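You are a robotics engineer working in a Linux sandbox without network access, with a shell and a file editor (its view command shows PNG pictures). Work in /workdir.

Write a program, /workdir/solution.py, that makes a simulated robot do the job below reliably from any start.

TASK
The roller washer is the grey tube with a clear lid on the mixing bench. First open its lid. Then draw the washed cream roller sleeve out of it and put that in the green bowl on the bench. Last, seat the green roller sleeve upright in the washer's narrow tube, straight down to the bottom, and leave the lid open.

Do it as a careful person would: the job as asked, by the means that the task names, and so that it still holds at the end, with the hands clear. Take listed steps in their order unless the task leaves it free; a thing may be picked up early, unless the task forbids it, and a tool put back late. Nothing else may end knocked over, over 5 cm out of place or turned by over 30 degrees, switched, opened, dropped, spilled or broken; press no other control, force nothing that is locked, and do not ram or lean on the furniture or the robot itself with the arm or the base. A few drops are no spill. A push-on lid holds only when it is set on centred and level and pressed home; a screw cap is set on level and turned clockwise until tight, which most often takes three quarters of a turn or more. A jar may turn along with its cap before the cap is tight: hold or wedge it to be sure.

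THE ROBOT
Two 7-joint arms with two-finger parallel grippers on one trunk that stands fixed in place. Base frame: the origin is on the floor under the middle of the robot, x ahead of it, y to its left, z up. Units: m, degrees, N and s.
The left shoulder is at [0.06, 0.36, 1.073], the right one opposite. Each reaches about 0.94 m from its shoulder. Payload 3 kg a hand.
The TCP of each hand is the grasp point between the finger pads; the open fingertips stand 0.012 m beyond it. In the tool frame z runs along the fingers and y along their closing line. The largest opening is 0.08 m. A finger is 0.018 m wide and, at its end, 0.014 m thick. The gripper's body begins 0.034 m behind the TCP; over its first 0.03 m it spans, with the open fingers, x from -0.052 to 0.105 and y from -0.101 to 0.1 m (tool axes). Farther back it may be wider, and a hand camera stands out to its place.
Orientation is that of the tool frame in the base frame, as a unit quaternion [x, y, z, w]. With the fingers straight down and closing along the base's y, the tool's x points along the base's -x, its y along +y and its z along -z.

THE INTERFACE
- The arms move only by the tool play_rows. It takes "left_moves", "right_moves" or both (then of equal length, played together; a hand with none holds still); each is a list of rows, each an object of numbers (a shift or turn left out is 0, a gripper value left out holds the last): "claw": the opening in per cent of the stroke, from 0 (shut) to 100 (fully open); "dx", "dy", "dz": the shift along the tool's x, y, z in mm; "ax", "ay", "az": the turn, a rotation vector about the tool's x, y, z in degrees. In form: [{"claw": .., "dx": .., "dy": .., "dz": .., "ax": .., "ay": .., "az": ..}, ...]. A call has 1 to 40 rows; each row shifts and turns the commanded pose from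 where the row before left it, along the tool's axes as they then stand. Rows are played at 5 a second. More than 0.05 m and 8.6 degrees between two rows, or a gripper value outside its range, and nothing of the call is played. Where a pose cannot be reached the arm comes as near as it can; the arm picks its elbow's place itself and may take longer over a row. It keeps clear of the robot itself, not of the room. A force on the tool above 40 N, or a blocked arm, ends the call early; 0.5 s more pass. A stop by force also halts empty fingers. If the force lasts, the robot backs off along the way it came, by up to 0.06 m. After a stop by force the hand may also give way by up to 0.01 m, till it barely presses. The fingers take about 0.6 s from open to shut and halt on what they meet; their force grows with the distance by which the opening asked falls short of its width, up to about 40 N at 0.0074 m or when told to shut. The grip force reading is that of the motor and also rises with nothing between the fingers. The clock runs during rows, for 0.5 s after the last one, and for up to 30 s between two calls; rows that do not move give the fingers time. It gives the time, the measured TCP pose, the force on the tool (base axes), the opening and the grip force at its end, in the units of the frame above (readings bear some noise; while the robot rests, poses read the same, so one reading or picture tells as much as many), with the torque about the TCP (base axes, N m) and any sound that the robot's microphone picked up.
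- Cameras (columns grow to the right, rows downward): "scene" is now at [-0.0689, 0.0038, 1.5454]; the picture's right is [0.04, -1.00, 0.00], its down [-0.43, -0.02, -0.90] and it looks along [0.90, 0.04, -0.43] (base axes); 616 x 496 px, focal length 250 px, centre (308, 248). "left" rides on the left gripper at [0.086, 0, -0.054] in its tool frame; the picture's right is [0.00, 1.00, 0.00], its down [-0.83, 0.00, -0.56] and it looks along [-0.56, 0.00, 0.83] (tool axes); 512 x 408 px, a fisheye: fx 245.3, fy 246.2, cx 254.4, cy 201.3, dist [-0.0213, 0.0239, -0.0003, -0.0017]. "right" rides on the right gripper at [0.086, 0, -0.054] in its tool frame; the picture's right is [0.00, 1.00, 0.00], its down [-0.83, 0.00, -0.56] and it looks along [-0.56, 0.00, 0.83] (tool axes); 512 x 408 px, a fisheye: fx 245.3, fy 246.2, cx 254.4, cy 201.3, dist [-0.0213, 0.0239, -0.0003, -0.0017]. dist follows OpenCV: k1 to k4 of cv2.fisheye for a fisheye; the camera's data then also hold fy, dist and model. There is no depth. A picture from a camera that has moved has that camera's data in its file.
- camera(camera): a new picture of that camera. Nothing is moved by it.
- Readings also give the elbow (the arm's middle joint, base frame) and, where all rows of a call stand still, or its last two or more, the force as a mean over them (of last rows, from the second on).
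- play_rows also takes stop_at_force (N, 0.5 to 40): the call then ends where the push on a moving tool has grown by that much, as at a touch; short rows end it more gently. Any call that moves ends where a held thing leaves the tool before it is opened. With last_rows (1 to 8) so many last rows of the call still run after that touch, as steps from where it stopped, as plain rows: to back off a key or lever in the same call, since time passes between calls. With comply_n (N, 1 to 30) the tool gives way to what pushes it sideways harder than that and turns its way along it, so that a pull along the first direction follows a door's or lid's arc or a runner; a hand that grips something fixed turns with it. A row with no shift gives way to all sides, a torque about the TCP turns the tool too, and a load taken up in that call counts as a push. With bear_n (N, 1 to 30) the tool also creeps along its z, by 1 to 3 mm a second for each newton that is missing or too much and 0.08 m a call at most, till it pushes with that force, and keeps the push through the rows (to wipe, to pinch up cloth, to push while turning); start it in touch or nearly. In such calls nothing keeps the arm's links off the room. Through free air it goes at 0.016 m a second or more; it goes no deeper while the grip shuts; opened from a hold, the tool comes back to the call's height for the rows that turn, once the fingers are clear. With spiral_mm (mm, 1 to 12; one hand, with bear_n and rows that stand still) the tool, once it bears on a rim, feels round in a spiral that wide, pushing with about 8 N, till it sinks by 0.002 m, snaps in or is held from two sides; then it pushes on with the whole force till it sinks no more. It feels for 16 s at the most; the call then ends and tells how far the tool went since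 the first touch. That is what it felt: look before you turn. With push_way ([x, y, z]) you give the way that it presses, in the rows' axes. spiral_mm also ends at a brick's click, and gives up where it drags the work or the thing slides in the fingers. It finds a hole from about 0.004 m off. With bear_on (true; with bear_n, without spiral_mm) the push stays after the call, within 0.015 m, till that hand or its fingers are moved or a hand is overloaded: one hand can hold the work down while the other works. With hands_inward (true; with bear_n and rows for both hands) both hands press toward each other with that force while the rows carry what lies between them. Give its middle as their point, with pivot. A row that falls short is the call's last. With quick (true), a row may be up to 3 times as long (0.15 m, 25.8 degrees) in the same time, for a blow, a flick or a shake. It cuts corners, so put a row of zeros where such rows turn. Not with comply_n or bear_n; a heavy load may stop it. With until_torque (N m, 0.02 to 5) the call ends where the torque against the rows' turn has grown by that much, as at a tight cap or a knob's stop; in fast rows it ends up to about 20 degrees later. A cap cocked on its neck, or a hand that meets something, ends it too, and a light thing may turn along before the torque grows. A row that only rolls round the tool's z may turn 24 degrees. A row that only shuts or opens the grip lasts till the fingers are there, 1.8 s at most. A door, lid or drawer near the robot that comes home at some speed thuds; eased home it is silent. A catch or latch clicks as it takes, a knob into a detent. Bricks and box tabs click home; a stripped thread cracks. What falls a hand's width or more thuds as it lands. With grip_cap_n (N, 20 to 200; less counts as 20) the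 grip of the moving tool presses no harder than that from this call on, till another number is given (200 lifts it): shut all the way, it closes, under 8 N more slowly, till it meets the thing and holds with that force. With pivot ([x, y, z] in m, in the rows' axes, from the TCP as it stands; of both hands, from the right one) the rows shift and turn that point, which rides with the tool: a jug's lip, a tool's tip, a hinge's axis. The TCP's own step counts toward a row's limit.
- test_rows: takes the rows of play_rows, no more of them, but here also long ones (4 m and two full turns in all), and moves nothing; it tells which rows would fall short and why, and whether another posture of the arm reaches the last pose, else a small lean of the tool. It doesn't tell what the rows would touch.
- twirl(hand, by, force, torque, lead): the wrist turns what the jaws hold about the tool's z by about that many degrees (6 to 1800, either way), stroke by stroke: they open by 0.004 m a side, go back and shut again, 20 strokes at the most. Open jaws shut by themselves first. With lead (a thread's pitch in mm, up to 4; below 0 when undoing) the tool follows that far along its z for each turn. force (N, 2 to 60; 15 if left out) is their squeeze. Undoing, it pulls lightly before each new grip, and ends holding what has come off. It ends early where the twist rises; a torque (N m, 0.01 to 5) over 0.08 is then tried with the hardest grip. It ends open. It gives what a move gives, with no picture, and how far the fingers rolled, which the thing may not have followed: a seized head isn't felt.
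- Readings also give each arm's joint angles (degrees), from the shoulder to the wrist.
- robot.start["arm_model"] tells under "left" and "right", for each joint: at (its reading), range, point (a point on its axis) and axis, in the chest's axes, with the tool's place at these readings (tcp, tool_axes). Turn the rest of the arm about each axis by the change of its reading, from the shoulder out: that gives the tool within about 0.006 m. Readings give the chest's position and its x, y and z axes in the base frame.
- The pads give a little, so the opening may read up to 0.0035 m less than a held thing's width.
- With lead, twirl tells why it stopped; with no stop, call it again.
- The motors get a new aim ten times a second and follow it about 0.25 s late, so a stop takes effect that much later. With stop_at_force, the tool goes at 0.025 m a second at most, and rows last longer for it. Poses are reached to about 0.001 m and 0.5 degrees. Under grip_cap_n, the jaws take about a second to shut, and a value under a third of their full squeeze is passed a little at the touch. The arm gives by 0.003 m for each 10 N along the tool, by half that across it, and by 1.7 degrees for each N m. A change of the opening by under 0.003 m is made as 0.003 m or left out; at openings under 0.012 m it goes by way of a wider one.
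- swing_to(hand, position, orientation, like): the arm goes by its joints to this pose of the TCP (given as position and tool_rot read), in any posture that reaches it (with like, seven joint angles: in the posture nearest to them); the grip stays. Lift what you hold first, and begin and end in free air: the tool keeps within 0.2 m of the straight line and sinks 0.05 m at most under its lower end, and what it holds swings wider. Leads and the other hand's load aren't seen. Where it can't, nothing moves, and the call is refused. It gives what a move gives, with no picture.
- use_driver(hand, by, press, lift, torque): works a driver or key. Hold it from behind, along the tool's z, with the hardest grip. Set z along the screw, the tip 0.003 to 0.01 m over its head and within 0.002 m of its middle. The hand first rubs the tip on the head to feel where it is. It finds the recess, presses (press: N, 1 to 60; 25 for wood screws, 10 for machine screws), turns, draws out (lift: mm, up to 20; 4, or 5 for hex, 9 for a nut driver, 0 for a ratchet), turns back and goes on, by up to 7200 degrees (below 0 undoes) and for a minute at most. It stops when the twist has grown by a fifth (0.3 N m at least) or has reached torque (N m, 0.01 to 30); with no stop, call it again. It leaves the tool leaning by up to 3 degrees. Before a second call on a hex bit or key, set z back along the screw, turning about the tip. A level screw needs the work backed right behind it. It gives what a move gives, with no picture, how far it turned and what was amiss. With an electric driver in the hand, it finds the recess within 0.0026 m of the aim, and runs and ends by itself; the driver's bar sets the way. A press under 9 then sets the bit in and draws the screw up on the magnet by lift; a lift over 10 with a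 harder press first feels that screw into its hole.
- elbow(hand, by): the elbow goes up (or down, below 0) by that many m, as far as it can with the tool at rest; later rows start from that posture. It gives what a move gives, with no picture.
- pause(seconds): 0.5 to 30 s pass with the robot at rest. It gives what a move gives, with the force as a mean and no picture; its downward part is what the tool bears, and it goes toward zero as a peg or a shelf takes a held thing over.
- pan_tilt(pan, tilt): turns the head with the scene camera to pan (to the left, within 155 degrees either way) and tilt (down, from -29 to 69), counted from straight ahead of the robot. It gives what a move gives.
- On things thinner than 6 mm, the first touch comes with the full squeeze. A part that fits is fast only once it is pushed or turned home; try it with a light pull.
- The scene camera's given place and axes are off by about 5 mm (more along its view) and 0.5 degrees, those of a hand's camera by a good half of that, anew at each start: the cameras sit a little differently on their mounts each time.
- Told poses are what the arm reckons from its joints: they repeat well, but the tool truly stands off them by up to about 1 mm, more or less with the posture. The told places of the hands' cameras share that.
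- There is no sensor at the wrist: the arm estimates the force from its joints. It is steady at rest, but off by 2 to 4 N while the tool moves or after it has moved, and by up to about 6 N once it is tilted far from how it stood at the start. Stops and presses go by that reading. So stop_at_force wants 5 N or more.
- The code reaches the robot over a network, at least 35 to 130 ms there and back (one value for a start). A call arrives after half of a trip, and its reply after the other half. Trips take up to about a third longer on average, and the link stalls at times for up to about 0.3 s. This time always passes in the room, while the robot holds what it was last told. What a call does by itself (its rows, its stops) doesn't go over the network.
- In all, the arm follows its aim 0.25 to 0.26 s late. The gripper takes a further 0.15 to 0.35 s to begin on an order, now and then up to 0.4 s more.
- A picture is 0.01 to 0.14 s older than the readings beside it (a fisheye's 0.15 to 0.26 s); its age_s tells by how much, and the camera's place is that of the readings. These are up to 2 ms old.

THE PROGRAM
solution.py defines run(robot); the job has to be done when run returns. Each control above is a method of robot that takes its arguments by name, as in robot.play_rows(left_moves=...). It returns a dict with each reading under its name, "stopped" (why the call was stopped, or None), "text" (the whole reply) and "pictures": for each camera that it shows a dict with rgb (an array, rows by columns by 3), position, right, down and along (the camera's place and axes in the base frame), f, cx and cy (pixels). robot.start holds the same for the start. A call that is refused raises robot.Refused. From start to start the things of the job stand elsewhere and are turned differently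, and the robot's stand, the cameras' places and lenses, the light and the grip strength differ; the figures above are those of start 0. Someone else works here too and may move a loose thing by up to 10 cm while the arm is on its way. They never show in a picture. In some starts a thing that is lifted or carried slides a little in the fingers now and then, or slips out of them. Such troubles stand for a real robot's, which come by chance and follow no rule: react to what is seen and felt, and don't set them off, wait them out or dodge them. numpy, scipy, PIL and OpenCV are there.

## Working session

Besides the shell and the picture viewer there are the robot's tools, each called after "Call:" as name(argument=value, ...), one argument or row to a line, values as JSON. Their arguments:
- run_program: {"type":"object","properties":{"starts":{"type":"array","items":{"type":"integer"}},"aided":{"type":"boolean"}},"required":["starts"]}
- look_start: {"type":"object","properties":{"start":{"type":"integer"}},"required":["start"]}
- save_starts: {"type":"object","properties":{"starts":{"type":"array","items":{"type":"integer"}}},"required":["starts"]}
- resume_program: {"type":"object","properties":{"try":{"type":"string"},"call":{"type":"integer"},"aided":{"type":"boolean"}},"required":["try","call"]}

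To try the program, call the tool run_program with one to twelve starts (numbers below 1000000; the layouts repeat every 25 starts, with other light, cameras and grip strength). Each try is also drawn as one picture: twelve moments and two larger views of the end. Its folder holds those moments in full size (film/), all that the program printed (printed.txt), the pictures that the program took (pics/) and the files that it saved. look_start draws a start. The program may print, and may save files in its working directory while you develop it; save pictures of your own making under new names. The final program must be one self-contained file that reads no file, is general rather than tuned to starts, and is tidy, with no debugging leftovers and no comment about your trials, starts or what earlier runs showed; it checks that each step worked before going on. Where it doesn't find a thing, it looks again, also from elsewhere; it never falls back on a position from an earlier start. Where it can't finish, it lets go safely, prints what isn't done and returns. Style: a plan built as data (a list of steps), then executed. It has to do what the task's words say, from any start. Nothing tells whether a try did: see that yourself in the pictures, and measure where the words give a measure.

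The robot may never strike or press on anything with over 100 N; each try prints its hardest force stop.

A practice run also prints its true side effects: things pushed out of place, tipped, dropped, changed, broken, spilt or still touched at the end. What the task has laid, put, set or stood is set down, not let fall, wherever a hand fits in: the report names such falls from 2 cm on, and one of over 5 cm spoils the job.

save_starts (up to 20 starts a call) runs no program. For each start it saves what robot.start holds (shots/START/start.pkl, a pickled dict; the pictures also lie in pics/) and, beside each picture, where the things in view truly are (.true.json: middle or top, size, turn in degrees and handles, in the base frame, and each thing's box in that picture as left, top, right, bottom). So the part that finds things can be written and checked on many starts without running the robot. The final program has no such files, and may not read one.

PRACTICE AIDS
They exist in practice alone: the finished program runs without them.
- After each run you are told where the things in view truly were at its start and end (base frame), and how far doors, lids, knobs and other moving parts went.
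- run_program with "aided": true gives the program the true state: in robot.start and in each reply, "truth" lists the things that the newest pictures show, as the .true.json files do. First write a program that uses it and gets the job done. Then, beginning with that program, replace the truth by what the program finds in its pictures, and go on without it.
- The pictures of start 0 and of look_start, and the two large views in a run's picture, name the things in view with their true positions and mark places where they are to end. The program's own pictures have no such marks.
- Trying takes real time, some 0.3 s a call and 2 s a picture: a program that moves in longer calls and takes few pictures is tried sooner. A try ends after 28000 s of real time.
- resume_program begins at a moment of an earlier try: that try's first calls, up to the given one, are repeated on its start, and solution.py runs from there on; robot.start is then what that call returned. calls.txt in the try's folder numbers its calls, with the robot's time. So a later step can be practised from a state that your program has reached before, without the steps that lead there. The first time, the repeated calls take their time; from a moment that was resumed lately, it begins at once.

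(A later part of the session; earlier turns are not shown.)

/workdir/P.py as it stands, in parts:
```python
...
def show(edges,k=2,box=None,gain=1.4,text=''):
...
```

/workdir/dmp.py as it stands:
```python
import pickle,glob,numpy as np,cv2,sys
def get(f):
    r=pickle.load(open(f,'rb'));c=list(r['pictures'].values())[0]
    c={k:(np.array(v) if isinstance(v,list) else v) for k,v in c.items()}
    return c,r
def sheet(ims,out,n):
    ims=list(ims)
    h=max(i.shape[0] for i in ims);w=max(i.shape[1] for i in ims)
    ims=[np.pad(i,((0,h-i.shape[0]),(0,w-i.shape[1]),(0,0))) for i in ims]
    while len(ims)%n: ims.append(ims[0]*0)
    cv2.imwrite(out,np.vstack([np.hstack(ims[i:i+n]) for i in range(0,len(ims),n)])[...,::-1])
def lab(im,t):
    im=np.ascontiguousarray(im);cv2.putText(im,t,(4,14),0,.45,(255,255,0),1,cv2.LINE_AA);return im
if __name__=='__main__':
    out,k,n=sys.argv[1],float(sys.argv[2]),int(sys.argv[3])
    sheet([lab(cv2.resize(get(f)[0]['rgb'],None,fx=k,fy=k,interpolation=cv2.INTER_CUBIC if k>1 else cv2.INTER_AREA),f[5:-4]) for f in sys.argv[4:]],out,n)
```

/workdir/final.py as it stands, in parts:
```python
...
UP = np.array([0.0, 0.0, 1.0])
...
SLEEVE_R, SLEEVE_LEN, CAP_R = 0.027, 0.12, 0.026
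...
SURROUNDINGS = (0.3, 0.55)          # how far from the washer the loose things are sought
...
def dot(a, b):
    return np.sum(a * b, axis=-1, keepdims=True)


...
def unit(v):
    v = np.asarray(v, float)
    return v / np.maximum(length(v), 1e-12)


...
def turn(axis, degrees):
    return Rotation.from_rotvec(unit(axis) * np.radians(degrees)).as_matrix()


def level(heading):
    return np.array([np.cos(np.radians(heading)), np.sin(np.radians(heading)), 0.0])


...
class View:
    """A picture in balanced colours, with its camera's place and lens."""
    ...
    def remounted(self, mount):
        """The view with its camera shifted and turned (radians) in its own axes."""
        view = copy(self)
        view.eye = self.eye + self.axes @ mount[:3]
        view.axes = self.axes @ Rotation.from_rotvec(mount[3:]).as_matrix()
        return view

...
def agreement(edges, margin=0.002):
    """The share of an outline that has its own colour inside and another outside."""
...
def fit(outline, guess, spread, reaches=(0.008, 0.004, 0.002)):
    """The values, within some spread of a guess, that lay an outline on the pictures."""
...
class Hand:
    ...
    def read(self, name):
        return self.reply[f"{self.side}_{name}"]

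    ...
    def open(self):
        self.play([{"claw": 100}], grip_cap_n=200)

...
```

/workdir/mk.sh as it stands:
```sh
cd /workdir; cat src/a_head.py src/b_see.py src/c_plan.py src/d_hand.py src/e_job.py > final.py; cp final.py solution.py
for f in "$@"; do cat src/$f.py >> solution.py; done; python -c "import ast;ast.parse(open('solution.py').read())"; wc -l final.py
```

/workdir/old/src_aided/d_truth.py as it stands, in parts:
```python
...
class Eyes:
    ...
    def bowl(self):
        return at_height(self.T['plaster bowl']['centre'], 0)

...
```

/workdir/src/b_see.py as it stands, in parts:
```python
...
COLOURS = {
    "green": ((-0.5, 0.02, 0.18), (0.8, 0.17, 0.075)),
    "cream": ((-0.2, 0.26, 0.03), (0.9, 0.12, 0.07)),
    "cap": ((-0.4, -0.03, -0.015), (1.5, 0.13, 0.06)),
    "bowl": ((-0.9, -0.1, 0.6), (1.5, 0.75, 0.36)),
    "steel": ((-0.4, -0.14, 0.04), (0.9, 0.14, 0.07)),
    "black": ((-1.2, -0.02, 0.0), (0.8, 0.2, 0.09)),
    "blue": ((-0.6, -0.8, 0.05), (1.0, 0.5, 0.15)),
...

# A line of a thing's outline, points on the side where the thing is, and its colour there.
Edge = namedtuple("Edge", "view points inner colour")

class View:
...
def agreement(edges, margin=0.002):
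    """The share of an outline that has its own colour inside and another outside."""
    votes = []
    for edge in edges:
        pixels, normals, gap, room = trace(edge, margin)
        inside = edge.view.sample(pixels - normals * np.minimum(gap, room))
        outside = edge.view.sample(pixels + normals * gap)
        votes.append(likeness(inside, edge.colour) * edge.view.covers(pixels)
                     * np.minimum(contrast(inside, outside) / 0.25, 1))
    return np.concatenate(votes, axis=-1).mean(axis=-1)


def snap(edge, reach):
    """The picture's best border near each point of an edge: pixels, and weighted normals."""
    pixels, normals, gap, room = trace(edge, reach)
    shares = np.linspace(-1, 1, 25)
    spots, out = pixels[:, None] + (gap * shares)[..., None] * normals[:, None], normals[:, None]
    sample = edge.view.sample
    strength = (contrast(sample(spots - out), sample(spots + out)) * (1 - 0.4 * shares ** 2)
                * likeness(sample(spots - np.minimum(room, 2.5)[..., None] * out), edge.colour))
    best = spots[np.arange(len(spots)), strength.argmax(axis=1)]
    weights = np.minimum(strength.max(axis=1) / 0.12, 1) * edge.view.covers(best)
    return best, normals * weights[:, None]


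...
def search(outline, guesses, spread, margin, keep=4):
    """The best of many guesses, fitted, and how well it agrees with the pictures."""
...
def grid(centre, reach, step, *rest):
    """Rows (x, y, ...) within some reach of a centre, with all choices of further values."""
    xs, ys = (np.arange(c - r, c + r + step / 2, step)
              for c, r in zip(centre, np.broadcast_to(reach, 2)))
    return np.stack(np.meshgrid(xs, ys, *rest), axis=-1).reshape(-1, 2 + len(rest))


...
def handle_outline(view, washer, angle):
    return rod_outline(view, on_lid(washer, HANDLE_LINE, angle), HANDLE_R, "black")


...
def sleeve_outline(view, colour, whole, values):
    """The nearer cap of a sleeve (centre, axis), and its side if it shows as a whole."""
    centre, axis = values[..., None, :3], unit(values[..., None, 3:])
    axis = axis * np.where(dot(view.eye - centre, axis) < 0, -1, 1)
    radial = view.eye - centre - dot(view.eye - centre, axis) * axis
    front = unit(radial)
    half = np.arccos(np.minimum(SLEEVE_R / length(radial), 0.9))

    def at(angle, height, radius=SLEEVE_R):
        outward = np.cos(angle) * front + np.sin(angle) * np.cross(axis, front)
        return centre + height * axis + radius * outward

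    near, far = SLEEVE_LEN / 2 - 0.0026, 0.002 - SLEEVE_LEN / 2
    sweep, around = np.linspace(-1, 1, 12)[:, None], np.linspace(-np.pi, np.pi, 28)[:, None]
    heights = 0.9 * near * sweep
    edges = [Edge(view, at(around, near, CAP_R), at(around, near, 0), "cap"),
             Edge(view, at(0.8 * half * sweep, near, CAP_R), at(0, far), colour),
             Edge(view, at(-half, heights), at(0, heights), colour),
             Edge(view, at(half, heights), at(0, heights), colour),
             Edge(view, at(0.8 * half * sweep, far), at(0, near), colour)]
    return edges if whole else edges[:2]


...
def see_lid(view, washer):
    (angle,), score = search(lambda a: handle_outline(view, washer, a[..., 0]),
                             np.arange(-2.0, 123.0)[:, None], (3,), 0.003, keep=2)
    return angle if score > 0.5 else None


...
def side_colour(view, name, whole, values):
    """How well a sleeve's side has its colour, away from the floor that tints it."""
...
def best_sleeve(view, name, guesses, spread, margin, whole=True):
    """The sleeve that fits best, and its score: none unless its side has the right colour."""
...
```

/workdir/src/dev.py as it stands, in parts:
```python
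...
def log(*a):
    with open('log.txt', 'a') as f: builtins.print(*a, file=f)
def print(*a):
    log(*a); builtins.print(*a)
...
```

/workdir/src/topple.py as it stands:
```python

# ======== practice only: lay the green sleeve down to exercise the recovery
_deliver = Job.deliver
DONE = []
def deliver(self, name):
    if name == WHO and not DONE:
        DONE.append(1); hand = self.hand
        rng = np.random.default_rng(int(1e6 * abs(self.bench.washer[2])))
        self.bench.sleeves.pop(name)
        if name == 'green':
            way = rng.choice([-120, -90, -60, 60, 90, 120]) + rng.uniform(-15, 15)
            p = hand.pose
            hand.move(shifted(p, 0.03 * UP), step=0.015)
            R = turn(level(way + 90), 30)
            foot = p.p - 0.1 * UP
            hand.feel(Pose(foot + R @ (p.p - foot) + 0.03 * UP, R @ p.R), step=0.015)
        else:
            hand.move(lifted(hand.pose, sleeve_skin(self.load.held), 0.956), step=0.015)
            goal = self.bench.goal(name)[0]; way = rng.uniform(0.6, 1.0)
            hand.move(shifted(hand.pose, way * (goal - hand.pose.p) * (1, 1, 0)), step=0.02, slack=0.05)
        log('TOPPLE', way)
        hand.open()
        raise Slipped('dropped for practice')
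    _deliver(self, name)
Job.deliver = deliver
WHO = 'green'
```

```bash
cd /workdir && cat > cl.py <<'E'
# compact log from the first TOPPLE on
import sys,re
L=open(sys.argv[1]+'/log.txt').read().splitlines();i=[k for k,l in enumerate(L) if l.startswith(sys.argv[4] if len(sys.argv)>4 else 'TOPPLE')][0]
for l in L[i+int(sys.argv[2]):i+int(sys.argv[3])]:
    l=re.sub(r'\[er lid.*?\] [-\d.]+\] |\[r bowl.*?\] \d+\] ?|array|np.float64|transfer/|_run_code/|Sleeve|centre=|axis=','',l);l=re.sub(r'(\d\.\d{3})\d',r'\1',l);l=re.sub(r' +',' ',l)
    print(l[:170])
E
python cl.py runs/014_start8 0 50; echo; python cl.py runs/014_start22 0 70
```

```text
TOPPLE -133.5761469693937
#74 deliver/open 1 t 125.5 [0.637, 0.104, 0.937] F [2.3, -1.8, 1.3] w 0.080 0.0 J [44, 20, -16, 120, -75, 33, -91] 
Trouble while trying to seat the green sleeve in the tube: dropped for practice.
#75 let_go/rest 0 t 126.5 [0.637, 0.104, 0.937] F [2.3, -1.8, 1.0] w 0.080 0.0 J [44, 20, -16, 120, -75, 33, -91] 
#76 let_go/open 1 t 127.2 [0.637, 0.104, 0.937] F [2.4, -1.6, 1.2] w 0.080 0.0 J [44, 20, -16, 120, -75, 33, -91] 
#77 let_go 6 t 129.0 [0.637, 0.105, 1.046] F [0.9, -3.1, -0.7] w 0.080 0.1 J [43, 8, -14, 121, -64, 40, -107] 
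#78 let_go/rest 0 t 131.0 [0.637, 0.105, 1.046] F [0.6, -3.1, -0.7] w 0.080 0.1 J [43, 8, -14, 121, -64, 40, -107] 
#79 pic d20 transfer [sleeve [0.729, 0.329, 0.884] 0] [sleeve [0.611, 0.086, 0.847] 90]
 search (([ 0.767, 0.143, 0.916 , -0. , -0. , 1. ]), 0.21)
 search (([0.629, 0.100, 0.880, 0.000, 0. , 1. ]), 0.32)
 search (([ 0.613, 0.083 , 0.866, -0.628, -0.659, 0.406]), 0.47)
 see_sleeve None
 route 0.2
#80 find_sleeve/views/travel/move 7 t 137.7 [0.739, 0.140, 1.140] F [0.9, -1.7, -0.2] w 0.080 0.0 J [25, 11, -8, 108, -16, 22, -154] 
#81 pic d21 find_sleeve/views [sleeve [0.729, 0.329, 0.884] 0] [sleeve [0.611, 0.086, 0.847] 90]
 search (([ 0.792, 0.126, 0.916 , -0. , -0. , 1. ]), 0.13)
 search (([ 0.616, 0.085, 0.880, 0.000, -0.000, 1. ]), 0.3)
 search (([ 0.613, 0.084, 0.849, -0.752, -0.649, 0.054]), 0.54)
 see_sleeve None
 route 0.2
#82 find_sleeve/views/travel/move 7 t 144.2 [0.618, 0.140, 1.139] F [1.3, -1.4, 0.9] w 0.080 0.0 J [26, -3, -3, 118, -7, 46, -163] 
#83 pic d22 find_sleeve/views [sleeve [0.729, 0.329, 0.884] 0] [sleeve [0.611, 0.086, 0.847] 90]
 search (([ 0.783, 0.129, 0.916 , -0. , 0. , 1. ]), 0.13)
 search (([ 0.599, 0.076, 0.880, -0.000, 0. , 1. ]), 0.33)
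 search (([ 0.611 , 0.086, 0.856, -0.692, -0.621, 0.361]), 0.43)
 see_sleeve None
 route 0.2
#84 find_sleeve/views/travel/move 9 t 149.4 [0.618, 0.341, 1.140] F [-0.7, -2.1, 0.7] w 0.080 0.0 J [16, -10, -12, 126, -9, 45, -162] 
#85 pic d23 find_sleeve/views [sleeve [0.729, 0.329, 0.884] 0] [sleeve [0.611, 0.086, 0.847] 90]
 search (([0.765, 0.124, 0.916, 0. , 0. , 1. ]), 0.18)
 search (([ 0.628, 0.088, 0.88 , 0.000, -0.000, 1. ]), 0.27)
 search (([ 0.612, 0.088, 0.844, 0.768, 0.631, -0.025]), 0.71)
 see_sleeve (([0.612, 0.088, 0.844]), ([-0.772, -0.635 , 0.025]))
 plan_grip (([0.577, 0.06 , 0.848]), ([ 0.496, 0.408, -0.766 ]), ([0.591, 0.486, 0.642]))
 route 0.4
#86 take/travel/move 14 t 156.0 [0.576, 0.060, 0.906] F [-0.7, -3.0, 2.2] w 0.080 0.1 J [34, 21, 4, 119, -60, 49, -58] 
#87 take/travel/move 1 t 156.7 [0.578, 0.059, 0.909] F [-0.3, -0.6, -0.1] w 0.080 0.0 J [34, 21, 4, 119, -60, 48, -58] 
#88 pic d24 take [sleeve [0.729, 0.329, 0.884] 0] [sleeve [0.611, 0.086, 0.847] 90]
 search (([0.729, 0.347 ]), 0.21)
 search (([0.764 , 0.126, 0.916 , 0. , 0. , 1. ]), 0.0)
 search (([ 0.592, 0.089, 0.879, -0. , -0.000, 1. ]), 0.24)
 search (([ 0.611, 0.087, 0.847, 0.753, 0.651, -0.031]), 0.54)
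 see_sleeve None
 route 0.5
#89 find_sleeve/views/travel/move 11 t 163.2 [0.738, 0.140, 1.140] F [2.0, -1.6, 1.1] w 0.080 0.0 J [7, 11, 11, 108, -24, 22, -149] 
#90 pic d25 take/find_sleeve/views [sleeve [0.729, 0.329, 0.884] 0] [sleeve [0.611, 0.086, 0.847] 90]
 search (([ 0.792, 0.126, 0.916 , -0. , 0. , 1. ]), 0.14)
 search (([ 0.631, 0.099, 0.880, -0. , -0. , 1. ]), 0.31)
 search (([ 0.615 , 0.087, 0.849, 0.756, 0.647, -0.035]), 0.53)
 see_sleeve None

TOPPLE -59.24834775980506
#63 deliver/open 1 t 102.2 [0.645, 0.098, 0.941] F [-1.3, 3.3, 5.6] w 0.078 0.0 J [-7, 47, 49, 100, 2, 24, -194] 
Trouble while trying to seat the green sleeve in the tube: dropped for practice.
#64 let_go/rest 0 t 103.3 [0.645, 0.098, 0.941] F [-1.4, 3.2, 5.7] w 0.078 0.0 J [-7, 47, 49, 100, 2, 24, -194] 
#65 let_go/open 1 t 104.0 [0.645, 0.098, 0.941] F [-1.3, 3.1, 5.7] w 0.078 0.0 J [-7, 47, 49, 100, 2, 24, -194] 
#66 let_go 6 t 105.8 [0.646, 0.096, 1.048] F [0.2, 3.4, 0.0] w 0.079 0.0 J [-11, 38, 54, 97, 4, 34, -189] 
#67 let_go/rest 0 t 107.8 [0.646, 0.096, 1.048] F [-0.7, 2.6, -0.2] w 0.079 0.1 J [-11, 38, 54, 97, 4, 34, -189] 
#68 pic d17 transfer [sleeve [0.741, 0.05, 0.884] 0] [sleeve [0.62, 0.14, 0.88] 0]
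 search (([ 0.765, -0.176, 0.916 , 0. , 0. , 1. ]), 0.0)
 search (([ 0.620, 0.138, 0.879, 0.000, -0. , 1. ]), 0.61)
 see_sleeve (([0.620, 0.138, 0.879]), ([0., 0., 1.]))
 plan_grip (([0.620, 0.138, 0.921]), ([ 0.279, 0.249, -0.927]), ([0.692, 0.616, 0.374]))
 route 14.9
#69 take/travel/move 8 t 111.3 [0.620, 0.139, 0.982] F [0.4, 3.3, -0.1] w 0.079 0.2 J [18, 34, 28, 95, -26, 34, -164] 
#70 pic d18 take [sleeve [0.741, 0.05, 0.884] 0] [sleeve [0.62, 0.14, 0.88] 0]
 search (([0.740, 0.050]), 0.73)
 search (([ 0.765, -0.176, 0.916 , 0. , 0. , 1. ]), 0.0)
 search (([ 0.620, 0.138, 0.880, -0.001 , -0.000, 1. ]), 0.84)
 see_sleeve (([0.620, 0.138, 0.880]), ([0., 0., 1.]))
#71 take/move 1 t 113.7 [0.620, 0.138, 0.981] F [1.0, 2.8, -0.2] w 0.079 0.1 J [18, 34, 28, 94, -25, 35, -165] 
#72 take 6 stop=8 t 116.7 [0.621, 0.139, 0.922] F [0.4, 2.9, 0.7] w 0.079 0.0 J [21, 39, 24, 95, -27, 29, -164] 
#73 pic d19 take [sleeve [0.741, 0.05, 0.884] 0] [sleeve [0.62, 0.14, 0.88] 0]
 search (([ 0.765, -0.176, 0.916 , 0. , 0. , 1. ]), 0.0)
 search (([ 0.621, 0.138, 0.881, -0.000, 0.000, 1. ]), 0.86)
 see_sleeve (([0.621, 0.138, 0.881]), ([0., 0., 1.]))
#74 take/shut 1 t 119.9 [0.621, 0.139, 0.922] F [0.2, 1.1, 1.6] w 0.053 27.8 J [21, 39, 23, 95, -27, 28, -163] 
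#75 deliver/deliver/move 10 t 122.5 [0.621, 0.139, 1.057] F [0.9, 1.1, 0.2] w 0.053 28.7 J [17, 30, 30, 91, -21, 42, -168] 
#76 pic d20 ransfer/deliver/deliver/check_load [sleeve [0.741, 0.05, 0.884] 0] [sleeve [0.62, 0.14, 1.015] 1]
 search (([ 0.621, 0.138, 1.016, 0.013, -0.010, 0.999]), 0.89)
 see_held [-0.7 0. -1. ]
 search (([0.741, 0.049]), 0.9)
 plan_descent ((1.0), -5, ((0, 0), (0, 0)))
 route 0.5
#77 ansfer/deliver/deliver/travel/move 21 t 129.2 [0.781, -0.162, 1.054] F [1.0, 1.3, -0.7] w 0.053 27.8 J [4, 27, 15, 91, -21, 44, -147] 
#78 pic d21 ransfer/deliver/deliver/check_load [sleeve [0.741, 0.05, 0.884] 0] [sleeve [0.78, -0.161, 1.012] 1]
 search (([ 0.782, -0.162, 1.013, -0.007, -0.025, 0.999]), 0.84)
 see_held [2.1 0. 0.2]
#79 deliver/deliver/move 1 t 131.1 [0.778, -0.160, 1.055] F [-0.6, 1.5, -0.2] w 0.053 28.2 J [4, 27, 15, 91, -21, 44, -146] 
#80 deliver/deliver 11 stop=6 t 136.0 [0.778, -0.161, 0.958] F [0.7, -0.8, 2.1] w 0.053 27.7 J [7, 33, 11, 95, -24, 34, -142] stopped in row 11 (right hand): the force on
#81 deliver/deliver/open 1 t 137.2 [0.778, -0.161, 0.958] F [0.7, -1.5, 1.1] w 0.079 0.0 J [7, 33, 11, 95, -24, 34, -142] 
#82 deliver/deliver/move 4 t 138.5 [0.78, -0.162, 1.054] F [0.5, 1.3, 0.8] w 0.079 0.0 J [5, 27, 14, 91, -20, 44, -147] 
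#83 pic d22 transfer [sleeve [0.741, 0.05, 0.884] 0] [sleeve [0.777, -0.16, 0.916] 0]
 search (([0.742, 0.047]), 0.47)
 search (([ 0.778, -0.162, 0.916, 0.000, -0.000, 1. ]), 0.9)
 see_sleeve (([ 0.778, -0.162, 0.916]), ([0., 0., 1.]))
 route 0.2
#84 find_lid/views/travel/move 5 t 141.2 [0.740, -0.161, 1.139] F [0.6, 1.6, -0.4] w 0.079 0.1 J [3, 11, 14, 109, -26, 23, -148] 
#85 pic d23 withdraw/find_lid/views [sleeve [0.741, 0.05, 0.884] 0] [sleeve [0.777, -0.16, 0.916] 0]
 search (([118.77]), 0.48)
 route 0.2
#86 find_lid/views/travel/move 7 t 143.7 [0.620, -0.161, 1.140] F [1.8, 1.9, -0.5] w 0.079 0.0 J [2, -4, 18, 119, -4, 45, -165] 
#87 pic d24 withdraw/find_lid/views [sleeve [0.741, 0.05, 0.884] 0] [sleeve [0.777, -0.16, 0.916] 0]
 search (([21.158]), 0.14)
 route 0.2
#88 find_lid/views/travel/move 9 t 146.6 [0.621, 0.039, 1.139] F [-0.8, 2.1, 1.6] w 0.079 0.0 J [13, 14, 26, 98, -14, 52, -159] 
#89 pic d25 withdraw/find_lid/views [sleeve [0.741, 0.05, 0.884] 0] [sleeve [0.777, -0.16, 0.916] 0]
 search (([0.189]), 0.11)
 route 0.3
#90 find_lid/views/travel/move 15 t 150.8 [0.602, -0.322, 1.138] F [0.6, 0.5, -0.1] w 0.079 0.1 J [-4, -13, 8, 129, -2, 44, -167] 
#91 pic d26 withdraw/find_lid/views [sleeve [0.741, 0.05, 0.884] 0] [sleeve [0.777, -0.16, 0.916] 0]
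 search (([9.982]), 0.09)
 route 0.2
#92 find_lid/views/travel/move 11 t 154.7 [0.741, -0.062, 1.138] F [2.0, 1.0, 0.6] w 0.079 0.0 J [9, 20, 18, 93, -20, 41, -155] 
#93 pic d27 withdraw/find_lid/views [sleeve [0.741, 0.05, 0.884] 0] [sleeve [0.777, -0.16, 0.916] 0]
 search (([117.669]), 0.6)
#94 withdraw/park/move 1 t 155.6 [0.420, 0.420, 1.270] F [1.6, 1.4, -1.4] w 0.079 0.0 J [1, -34, -8, 121, -4, 92, -5] 
 route 0.1
#95 withdraw/park/travel/move 7 t 158.0 [0.620, -0.161, 1.140] F [0.3, 0.2, 2.9] w 0.079 0.0 J [2, -4, 18, 119, -4, 45, -165] 
#96 withdraw/park/move 12 t 161.7 [0.422, -0.418, 1.270] F [0.5, -0.8, 0.5] w 0.079 0.0 J [-10, -39, 1, 128, -2, 81, -169] 
Done: the cream sleeve is in the bowl, the green one in the tube, the lid open.
```

```bash
cd /workdir && cat >> P.py <<'E'
def loadd(f):
    c,r=get(f);v=View(c)
    if v.fisheye and 'mount' in r: v=v.remounted(r['mount'])
    return v,r
def lying(r):
    for t in r.get('truth') or []:
        if 'sleeve' in t['name'] and t['tilt']>5: return t
E
cat > q6.py <<'E'
from P import *
ims=[]
for f in [f'runs/014_start8/d{i}_left.pkl' for i in (20,21,22,23,24)]+sorted(glob.glob('runs/014_start16/d*right.pkl'))[16:23]:
    v,r=loadd(f);t=lying(r)
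    if not t: continue
    print(f,t)
    C=np.array(t['centre']);best=None
    for off in (0,90):
        vals=np.array([*C,*level(t['yaw']+off)]);o=partial(sleeve_outline,v,'green',True);vals=fit(o,vals,3*[.003]+3*[.05]);s=agreement(o(vals))
        if best is None or s>best[0]: best=(s,o(vals),off)
    e=best[1]
    ims.append(show(e,k=1.6,text=str(best[2])+' '+' '.join('%.2f'%agreement([x]) for x in e)))
sheet(ims,'v/q2.png',4)
E
python q6.py | cut -c1-200 | sed -n '1p;$p'; python dmp.py v/a.png 0.8 3 runs/014_start22/d{09,23,27}*
```

```text
runs/014_start8/d20_left.pkl {'name': 'used roller sleeve', 'centre': [0.611, 0.086, 0.847], 'size': [0.054, 0.054, 0.12], 'yaw': -49.0, 'tilt': 90, 'foot_top_z': [0.816, 0.878]}
runs/014_start16/d24_right.pkl {'name': 'used roller sleeve', 'centre': [0.674, 0.046, 0.883], 'size': [0.054, 0.054, 0.12], 'yaw': -57.0, 'tilt': 33, 'foot_top_z': [0.812, 0.954]}
```

View /workdir/v/q2.png

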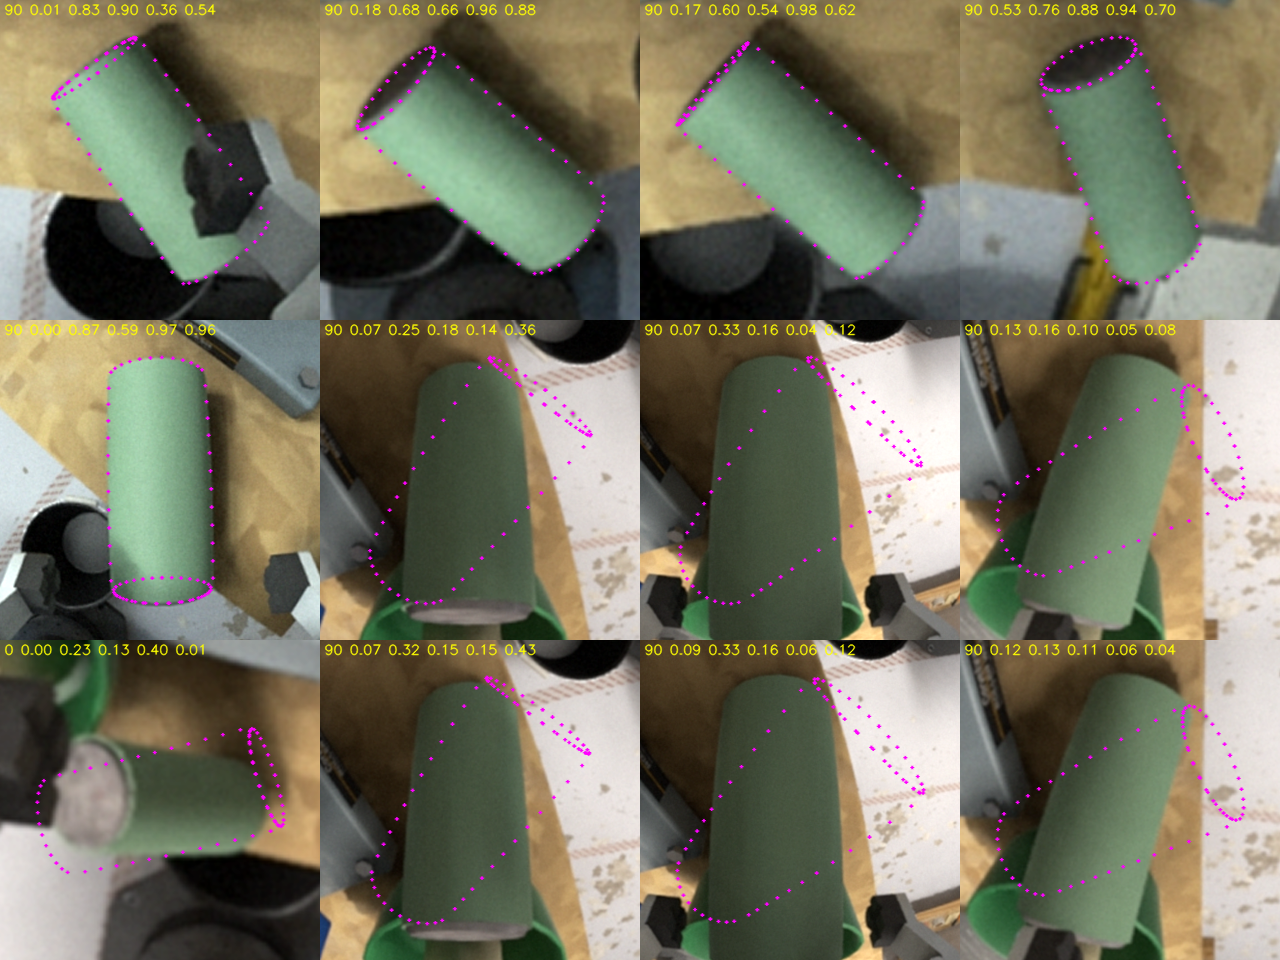

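View /workdir/v/a.png

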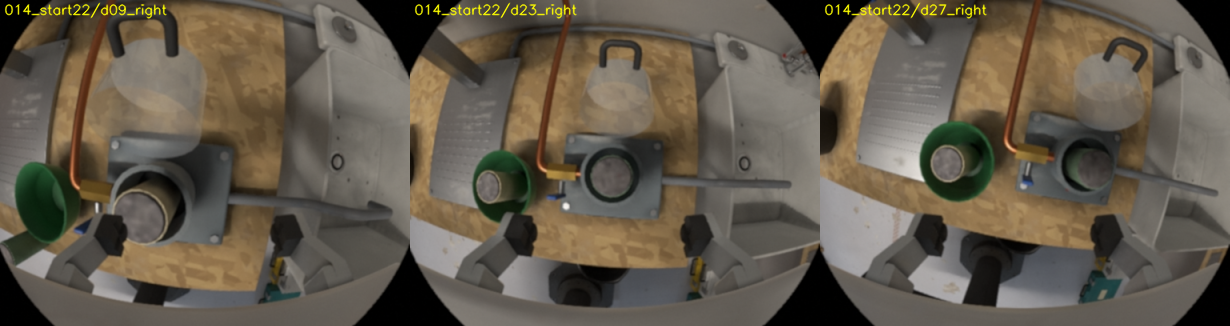

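```bash
cd /workdir && python - <<'E'
s=open('src/b_see.py').read()
s=s.replace('''# A line of a thing's outline, points on the side where the thing is, and its colour there.
Edge = namedtuple("Edge", "view points inner colour")''','''# A line of a thing's outline, points on the side where the thing is, its colour there,
# and how much it counts.
Edge = namedtuple("Edge", "view points inner colour weight", defaults=[1.0])''')
s=s.replace('''    votes = []
''','''    votes, weights = [], []
''').replace('''    return np.concatenate(votes, axis=-1).mean(axis=-1)
''','''        weights.append(np.broadcast_to(edge.weight, votes[-1].shape))
    return np.average(np.concatenate(votes, axis=-1), -1, np.concatenate(weights, axis=-1))
''')
s=s.replace("    return best, normals * weights[:, None]","    return best, normals * (weights * edge.weight)[:, None]")
s=s.replace('''    edges = [Edge(view, at(around, near, CAP_R), at(around, near, 0), "cap"),''','''    facing = dot(unit(view.eye - at(0, near, 0)), axis)[..., 0]
    edges = [Edge(view, at(around, near, CAP_R), at(around, near, 0), "cap",
                  np.clip(2.5 * facing - 0.5, 0.01, 1)),''')
open('src/b_see.py','w').write(s)
E
cat > q7.py <<'E'
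import P
from P import *
cases=[]
for f in sorted(glob.glob('runs/01[24]*/d*t.pkl')):
    v,r=loadd(f)
    if 'washer' not in r: continue
    t=[t for t in r['truth'] if t['name'].endswith('lid')]
    if len(cases) and 'views' in r['who'] and 'lid' not in r['who'] and np.random.rand()<.85: continue
    cases.append((f,v,r['washer'],t[0]['now'] if t else None,r['who']))
for f in sorted(glob.glob('runs/013*/d*t.pkl')):
    v,r=loadd(f)
    if 'withdraw' in r['who']: cases.append((f,v,r['washer'],117,r['who']))
for col in [((-1.2,-.02,0),(.8,.2,.09)),((-1.0,-.02,0),(1.1,.2,.09)),((-1.0,-.02,0),(1.5,.2,.09))]:
    COLOURS['black']=col;good=[];bad=[];fin=[]
    for f,v,w,a,who in cases:
        (x,),s=search(lambda a: handle_outline(v,w,a[...,0]),np.arange(-2.0,123.0)[:,None],(3,),.003,keep=2)
        ok=a is not None and abs(x-a)<4
        if not ok: bad.append((round(s,2),f[5:-4],round(x),a))
        elif who.endswith('open_lid'): good.append(round(s,2))
        elif 'withdraw' in who: fin.append(round(s,2))
    print(col,len(cases),'\n good',sorted(good)[:6],'\n fin',sorted(fin),'\n bad',sorted(bad)[-4:])
E
python q7.py
```

```text
((-1.2, -0.02, 0), (0.8, 0.2, 0.09)) 188 
 good [0.68, 0.7, 0.75, 0.76, 0.77, 0.77] 
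 fin [0.46, 0.48, 0.53, 0.6, 0.61, 0.64, 0.66, 0.66, 0.7, 0.75, 0.76, 0.78, 0.79, 0.81, 0.84] 
 bad [(0.29, '012_start0/d16_right', 68, 116.3), (0.32, '012_start8/d12_left', 24, 117.3), (0.35, '014_start16/d10_right', 65, 116.5), (0.7, '014_start8/d105_left', 120, 116.3)]
((-1.0, -0.02, 0), (1.1, 0.2, 0.09)) 188 
 good [0.75, 0.76, 0.77, 0.77, 0.78, 0.79] 
 fin [0.63, 0.67, 0.67, 0.69, 0.74, 0.75, 0.75, 0.75, 0.79, 0.89, 0.91, 0.92, 0.92, 0.92, 0.97] 
 bad [(0.37, '014_start8/d12_left', 65, 116.3), (0.38, '012_start8/d12_left', 24, 117.3), (0.49, '014_start16/d10_right', 65, 116.5), (0.85, '014_start8/d105_left', 120, 116.3)]
((-1.0, -0.02, 0), (1.5, 0.2, 0.09)) 188 
 good [0.78, 0.78, 0.79, 0.8, 0.8, 0.81] 
 fin [0.65, 0.69, 0.69, 0.69, 0.74, 0.75, 0.76, 0.76, 0.81, 0.89, 0.92, 0.93, 0.93, 0.93, 0.98] 
 bad [(0.44, '014_start0/d10_right', 57, 115.8), (0.46, '012_start41/d10_right', 64, 117.9), (0.53, '014_start16/d10_right', 65, 116.5), (0.86, '014_start8/d105_left', 120, 116.3)]
```

```bash
cd /workdir && sed -i 's/"black": ((-1.2, -0.02, 0.0), (0.8, 0.2, 0.09))/"black": ((-1.0, -0.02, 0.0), (1.1, 0.2, 0.09))/; s/    return angle if score > 0.5 else None/    return angle if score > 0.55 else None/' src/b_see.py && sed -i "s/^WHO = 'green'/WHO = 'cream'/" src/topple.py && sh mk.sh dev topple && cat > q8.py <<'E'
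import P,sys
from P import *
name=sys.argv[1]
def fallen(v,name,W):
    G=np.vstack([grid(W, SURROUNDINGS, 0.012, [z], *(turn(level(way), lean) @ UP)[:, None]) for lean, z in ((90, 0.847), (90, 0.89), (70, 0.866), (35, 0.885)) for way in range(0, 360, 15)])
    s,sc=best_sleeve(v,name,G,3*[.015]+3*[.2],.01);vals=np.r_[s.centre,s.axis];e=sleeve_outline(v,name,True,vals)
    return s,sc,[agreement([x]) for x in e],float(e[0].weight[0]),side_colour(v,name,True,vals),e
fs=sorted(sum((glob.glob(g) for g in sys.argv[2:]),[]));ims=[]
for f in fs:
    v,r=loadd(f)
    if 'washer' not in r: continue
    s,sc,parts,w,col,e=fallen(v,name,r['washer'])
    T=[t for t in r.get('truth') or [] if 'sleeve' in t['name']];d=min([(np.linalg.norm(s.centre-t['centre']),t['tilt']) for t in T] or [(9,0)])
    lean=np.degrees(np.arccos(s.axis[2]))
    if sc>.45 and lean>8 or lying(r): print(f[5:-4],'%.2f'%sc,np.round(100*np.array(parts)),'w%.1f col %.2f'%(w,col),'err %d lean %d/%d z %.3f'%(1000*d[0],lean,d[1],s.centre[2]),'' if d[0]<.02 else 'FALSE')
E
export OMP_NUM_THREADS=1 OPENBLAS_NUM_THREADS=1; (python q8.py green 'runs/014_start8/d2[0-4]*' 'runs/014_start16/d1[7-9]*' 'runs/014_start16/d2[0-1]*' 'runs/014_start0/d[12]*' > /tmp/g.txt &  python q8.py cream 'runs/014_start0/d[12]*' 'runs/012*/d1[2-7]*' 'runs/013_start56/d1[3-6]*' > /tmp/c.txt; wait); cat /tmp/g.txt; echo; cat /tmp/c.txt
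```

```text
1062 final.py
014_start0/d10_right 0.55 [35. 74. 79. 75. 35.] w1.0 col 0.98 err 30 lean 28/0 z 0.897 FALSE
014_start0/d13_right 0.00 [48.  3.  2.  1.  2.] w1.0 col 0.02 err 111 lean 36/10 z 0.900 FALSE
014_start0/d17_right 0.00 [30. 14.  5. 54. 16.] w1.0 col 0.29 err 51 lean 42/0 z 0.883 FALSE
014_start0/d18_right 0.00 [51. 37.  4. 84. 16.] w1.0 col 0.30 err 40 lean 35/0 z 0.886 FALSE
014_start0/d19_right 0.00 [84. 29. 11.  9.  0.] w1.0 col 0.16 err 79 lean 73/0 z 0.897 FALSE
014_start0/d20_right 0.00 [69. 20.  3. 43.  0.] w1.0 col 0.02 err 25 lean 26/0 z 0.890 FALSE
014_start0/d21_right 0.00 [25.  5.  2. 29. 30.] w1.0 col 0.14 err 49 lean 33/0 z 0.888 FALSE
014_start0/d22_right 0.00 [77. 32.  9. 18.  0.] w1.0 col 0.02 err 24 lean 25/0 z 0.890 FALSE
014_start0/d23_scene 0.00 [61. 14.  3. 32. 40.] w1.0 col 0.04 err 23 lean 30/0 z 0.883 FALSE
014_start0/d24_scene 0.00 [59. 14.  2. 20. 38.] w1.0 col 0.03 err 24 lean 29/0 z 0.883 FALSE
014_start0/d25_scene 0.00 [63.  6.  7. 10. 30.] w1.0 col 0.03 err 24 lean 26/0 z 0.885 FALSE
014_start0/d26_right 0.00 [46. 34.  8.  0.  0.] w1.0 col 0.19 err 561 lean 35/0 z 0.884 FALSE
014_start0/d27_right 0.00 [52. 28.  4. 85. 18.] w1.0 col 0.29 err 41 lean 35/0 z 0.886 FALSE
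014_start0/d28_right 0.00 [85. 34. 10. 12.  0.] w1.0 col 0.18 err 78 lean 73/0 z 0.896 FALSE
014_start0/d29_right 0.00 [73. 28. 11. 41.  0.] w1.0 col 0.02 err 28 lean 29/0 z 0.888 FALSE
014_start16/d17_right 0.79 [87. 79. 63. 68. 89.] w1.0 col 0.95 err 2 lean 32/33 z 0.885 
014_start16/d18_right 0.93 [82. 91. 90. 97. 96.] w0.0 col 0.99 err 4 lean 31/33 z 0.886 
014_start16/d19_right 0.97 [ 1. 98. 97. 95. 99.] w0.0 col 0.86 err 3 lean 31/33 z 0.885 
014_start16/d20_right 0.79 [ 3. 66. 64. 97. 89.] w0.0 col 0.74 err 6 lean 28/33 z 0.887 
014_start16/d21_right 0.80 [77. 83. 88. 79. 76.] w1.0 col 0.88 err 4 lean 32/33 z 0.879 
014_start8/d20_left 0.64 [ 1. 78. 90. 35. 54.] w0.0 col 0.58 err 4 lean 89/90 z 0.849 
014_start8/d21_left 0.71 [ 4. 55. 66. 90. 88.] w0.1 col 0.60 err 13 lean 89/90 z 0.859 
014_start8/d22_left 0.66 [ 5. 49. 58. 96. 61.] w0.0 col 0.42 err 8 lean 89/90 z 0.854 
014_start8/d23_left 0.74 [42. 74. 87. 93. 71.] w0.4 col 0.62 err 4 lean 88/90 z 0.847 
014_start8/d24_left 0.85 [ 0. 96. 96. 62. 86.] w0.0 col 0.90 err 2 lean 86/90 z 0.846 

012_start0/d12_right 0.37 [ 0. 47. 29. 48. 24.] w0.0 col 0.72 err 102 lean 78/10 z 0.886 FALSE
012_start41/d13_right 0.46 [17. 23. 74. 79. 77.] w1.0 col 0.75 err 155 lean 34/0 z 0.900 FALSE
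012_start8/d12_left 0.52 [72. 24. 30. 70. 40.] w1.0 col 0.55 err 49 lean 36/0 z 0.902 FALSE
012_start8/d17_left 0.56 [88. 65. 18. 46. 19.] w1.0 col 0.51 err 32 lean 32/0 z 0.882 FALSE
013_start56/d14_right 0.55 [45. 20. 88. 81. 53.] w1.0 col 0.54 err 9000 lean 34/0 z 0.881 FALSE
013_start56/d15_right 0.53 [ 8. 81. 52. 89. 91.] w1.0 col 0.89 err 9000 lean 36/0 z 0.892 FALSE
014_start0/d13_right 0.36 [ 0. 42. 24. 50. 29.] w0.0 col 0.74 err 102 lean 80/10 z 0.885 FALSE
014_start0/d14_right 0.58 [37. 36. 84. 96. 68.] w1.0 col 0.74 err 156 lean 37/0 z 0.870 FALSE
014_start0/d17_right 0.00 [29. 56. 84. 81. 52.] w1.0 col 0.33 err 217 lean 69/0 z 0.868 FALSE
014_start0/d18_right 0.51 [34. 21. 87. 77. 61.] w1.0 col 0.71 err 172 lean 36/0 z 0.898 FALSE
014_start0/d19_right 0.36 [15. 26. 66. 10. 43.] w0.0 col 0.77 err 104 lean 89/0 z 0.891 FALSE
014_start0/d20_right 0.57 [37. 16. 89. 92. 80.] w1.0 col 0.84 err 270 lean 35/0 z 0.884 FALSE
014_start0/d21_right 0.47 [14. 29. 92. 63. 83.] w1.0 col 0.76 err 213 lean 35/0 z 0.887 FALSE
014_start0/d22_right 0.41 [44. 38. 61. 46. 12.] w0.9 col 0.50 err 413 lean 43/0 z 0.886 FALSE
014_start0/d23_scene 0.58 [60. 21. 70. 79. 61.] w1.0 col 0.96 err 22 lean 31/0 z 0.886 FALSE
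014_start0/d24_scene 0.60 [53. 54. 62. 75. 67.] w1.0 col 0.93 err 40 lean 25/0 z 0.876 FALSE
014_start0/d25_scene 0.63 [45. 60. 75. 78. 81.] w1.0 col 0.97 err 51 lean 25/0 z 0.875 FALSE
014_start0/d26_right 0.41 [47. 56. 11. 19. 64.] w1.0 col 0.54 err 135 lean 41/0 z 0.892 FALSE
014_start0/d27_right 0.46 [42. 65. 78. 14. 40.] w1.0 col 0.81 err 129 lean 33/0 z 0.884 FALSE
014_start0/d28_right 0.37 [15. 34. 57. 14. 45.] w0.0 col 0.83 err 111 lean 84/0 z 0.901 FALSE
014_start0/d29_right 0.57 [38. 16. 90. 89. 81.] w1.0 col 0.90 err 270 lean 35/0 z 0.884 FALSE
```

Call:
run_program(
  starts=[0,13,4,10],
  aided=true,
)

```text
start 0: the program ran to its end; ended at 118 s after 72 calls; force stops 0; side effects: none; picture: runs/015_start0/film.png
truly, at the start (base frame, m): roller washer lid middle [0.773, -0.21, 0.977], turned to -0.0 degrees (shut 0.0, open 120.0); used roller sleeve middle [0.78, -0.21, 0.916], turned 90.0 degrees; plaster bowl middle [0.802, -0.002, 0.863], turned -97.0 degrees; used roller sleeve middle [0.635, -0.332, 0.88], turned 53.0 degrees; water doser stopcock middle [0.882, 0.03, 1.171], turned to -0.0 degrees (shut 0.0, open 90.0); roller washer water valve middle [0.743, -0.125, 0.917], turned to -0.0 degrees (shut 0.0, open 90.0)
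truly, at the end (base frame, m): roller washer lid middle [0.895, -0.21, 0.976], turned to 115.4 degrees (shut 0.0, open 120.0); used roller sleeve middle [0.802, -0.014, 0.884], turned 90.0 degrees; plaster bowl middle [0.802, -0.002, 0.863], turned -97.0 degrees; used roller sleeve middle [0.778, -0.211, 0.916], turned 84.0 degrees; roller washer tube top [0.78, -0.21, 0.856], turned -90.0 degrees; water doser amount dial middle [0.832, 0.265, 1.205], turned to 0.0 degrees (shut 0.0, open 180.0)
truly, parts that move: roller washer lid turns from 0 (shut) to 120 (open) degrees: -0 at the start, -0 to 115.4 on the way, 115.4 at the end; water doser stopcock turns from 0 (shut) to 90 (open) degrees: -0 at the start, -0 to -0 on the way, -0 at the end; roller washer water valve turns from 0 (shut) to 90 (open) degrees: -0 at the start, -0 to -0 on the way, -0 at the end; water doser amount dial turns from 0 (shut) to 180 (open) degrees: 0 at the start, 0 to 0 on the way, 0 at the end; roller washer flow wheel turns from 0 (shut) to 360 (open) degrees: 0 at the start, 0 to 0 on the way, 0 at the end
Trouble while trying to put the cream sleeve in the bowl: dropped for practice.
Done: the cream sleeve is in the bowl, the green one in the tube, the lid open.

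start 13: the program ran to its end; ended at 1394 s after 344 calls; force stops 0; side effects: none; picture: runs/015_start13/film.png
truly, at the start (base frame, m): roller washer lid middle [0.773, 0.14, 0.977], turned to -0.0 degrees (shut 0.0, open 120.0); used roller sleeve middle [0.78, 0.14, 0.916], turned 90.0 degrees; plaster bowl middle [0.682, 0.337, 0.863], turned -104.0 degrees; used roller sleeve middle [0.65, 0.013, 0.88], turned -45.0 degrees; water doser start button middle [0.836, 0.445, 1.22], slid to -0.0 (shut 0.0, open 0.004); water doser stopcock middle [0.882, 0.38, 1.171], turned to -0.0 degrees (shut 0.0, open 90.0); roller washer water valve middle [0.743, 0.225, 0.917], turned to -0.0 degrees (shut 0.0, open 90.0); roller washer flow wheel middle [0.729, 0.14, 0.89], turned to 0.0 degrees (shut 0.0, open 360.0)
truly, at the end (base frame, m): roller washer lid middle [0.897, 0.14, 0.973], turned to 117.7 degrees (shut 0.0, open 120.0); used roller sleeve middle [0.721, 0.255, 0.961], turned 89.0 degrees; plaster bowl middle [0.682, 0.337, 0.863], turned -104.0 degrees; used roller sleeve middle [0.65, 0.013, 0.88], turned -45.0 degrees; roller washer tube top [0.78, 0.14, 0.856], turned -90.0 degrees; filling spatula middle [0.408, -0.763, 1.208], turned -92.0 degrees; filling spatula middle [0.493, -0.757, 1.208], turned -91.0 degrees; water doser start button middle [0.836, 0.445, 1.22], slid to -0.0 (shut 0.0, open 0.004)
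truly, parts that move: roller washer lid turns from 0 (shut) to 120 (open) degrees: -0 at the start, -0 to 117.7 on the way, 117.7 at the end; water doser start button slides from 0 (shut) to 4 (open) mm: -0 at the start, -0 to -0 on the way, -0 at the end; water doser stopcock turns from 0 (shut) to 90 (open) degrees: -0 at the start, -0 to -0 on the way, -0 at the end; roller washer water valve turns from 0 (shut) to 90 (open) degrees: -0 at the start, -0 to -0 on the way, -0 at the end; roller washer flow wheel turns from 0 (shut) to 360 (open) degrees: 0 at the start, 0 to 0 on the way, 0 at the end
Trouble while trying to put the cream sleeve in the bowl: dropped for practice.
Trouble while trying to put the cream sleeve in the bowl: the cream sleeve could not be gripped.
Trouble while trying to put the cream sleeve in the bowl: the cream sleeve could not be gripped.
Trouble while trying to put the cream sleeve in the bowl: the cream sleeve could not be gripped.
Trouble while trying to put the cream sleeve in the bowl: the cream sleeve could not be gripped.
Trouble while trying to put the cream sleeve in the bowl: the cream sleeve could not be gripped.
Not done: put the cream sleeve in the bowl; seat the green sleeve in the tube; leave the lid open, with the hands clear.

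start 4: the program ran to its end; ended at 115 s after 71 calls; force stops 0; side effects: none; picture: runs/015_start4/film.png
truly, at the start (base frame, m): roller washer lid middle [0.773, -0.16, 0.977], turned to -0.0 degrees (shut 0.0, open 120.0); used roller sleeve middle [0.78, -0.16, 0.916], turned 90.0 degrees; plaster bowl middle [0.646, 0.017, 0.863], turned 118.0 degrees; used roller sleeve middle [0.671, -0.134, 0.88], turned 164.0 degrees; water doser start button middle [0.836, 0.145, 1.22], slid to -0.0 (shut 0.0, open 0.004); water doser stopcock middle [0.882, 0.08, 1.171], turned to -0.0 degrees (shut 0.0, open 90.0); water doser amount dial middle [0.832, 0.315, 1.205], turned to 0.0 degrees (shut 0.0, open 180.0)
truly, at the end (base frame, m): roller washer lid middle [0.896, -0.16, 0.975], turned to 116.5 degrees (shut 0.0, open 120.0); used roller sleeve middle [0.651, 0.008, 0.884], turned 87.0 degrees; plaster bowl middle [0.646, 0.017, 0.863], turned 118.0 degrees; used roller sleeve middle [0.777, -0.159, 0.916], turned 159.0 degrees; roller washer tube top [0.78, -0.16, 0.856], turned -90.0 degrees; water doser amount dial middle [0.832, 0.315, 1.205], turned to 0.0 degrees (shut 0.0, open 180.0)
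truly, parts that move: roller washer lid turns from 0 (shut) to 120 (open) degrees: -0 at the start, -0 to 116.5 on the way, 116.5 at the end; water doser start button slides from 0 (shut) to 4 (open) mm: -0 at the start, -0 to -0 on the way, -0 at the end; water doser stopcock turns from 0 (shut) to 90 (open) degrees: -0 at the start, -0 to -0 on the way, -0 at the end; water doser amount dial turns from 0 (shut) to 180 (open) degrees: 0 at the start, 0 to 0 on the way, 0 at the end; roller washer water valve turns from 0 (shut) to 90 (open) degrees: -0 at the start, -0 to -0 on the way, -0 at the end; roller washer flow wheel turns from 0 (shut) to 360 (open) degrees: 0 at the start, 0 to 0 on the way, 0 at the end
Trouble while trying to put the cream sleeve in the bowl: dropped for practice.
Done: the cream sleeve is in the bowl, the green one in the tube, the lid open.

start 10: the program ran to its end; ended at 156 s after 89 calls; force stops 0; side effects: none; picture: runs/015_start10/film.png
truly, at the start (base frame, m): roller washer lid middle [0.773, -0.16, 0.977], turned to -0.0 degrees (shut 0.0, open 120.0); used roller sleeve middle [0.78, -0.16, 0.916], turned 90.0 degrees; plaster bowl middle [0.893, 0.052, 0.863], turned 92.0 degrees; used roller sleeve middle [0.662, -0.024, 0.88], turned 69.0 degrees; water doser start button middle [0.836, 0.145, 1.22], slid to -0.0 (shut 0.0, open 0.004); water doser stopcock middle [0.882, 0.08, 1.171], turned to -0.0 degrees (shut 0.0, open 90.0); water doser amount dial middle [0.832, 0.315, 1.205], turned to 0.0 degrees (shut 0.0, open 180.0); roller washer water valve middle [0.743, -0.075, 0.917], turned to -0.0 degrees (shut 0.0, open 90.0)
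truly, at the end (base frame, m): roller washer lid middle [0.896, -0.16, 0.974], turned to 116.9 degrees (shut 0.0, open 120.0); used roller sleeve middle [0.895, 0.051, 0.884], turned 123.0 degrees; plaster bowl middle [0.893, 0.052, 0.863], turned 92.0 degrees; used roller sleeve middle [0.779, -0.16, 0.916], turned 35.0 degrees; roller washer tube top [0.78, -0.16, 0.856], turned -90.0 degrees; water doser amount dial middle [0.832, 0.315, 1.205], turned to 0.0 degrees (shut 0.0, open 180.0)
truly, parts that move: roller washer lid turns from 0 (shut) to 120 (open) degrees: -0 at the start, -0 to 116.9 on the way, 116.9 at the end; water doser start button slides from 0 (shut) to 4 (open) mm: -0 at the start, -0 to -0 on the way, -0 at the end; water doser stopcock turns from 0 (shut) to 90 (open) degrees: -0 at the start, -0 to -0 on the way, -0 at the end; water doser amount dial turns from 0 (shut) to 180 (open) degrees: 0 at the start, 0 to 0 on the way, 0 at the end; roller washer water valve turns from 0 (shut) to 90 (open) degrees: -0 at the start, -0 to -0 on the way, -0 at the end; roller washer flow wheel turns from 0 (shut) to 360 (open) degrees: 0 at the start, 0 to 0 on the way, 0 at the end
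Trouble while trying to put the cream sleeve in the bowl: the right arm fell 0.060 m short of a pose.
Done: the cream sleeve is in the bowl, the green one in the tube, the lid open.
```

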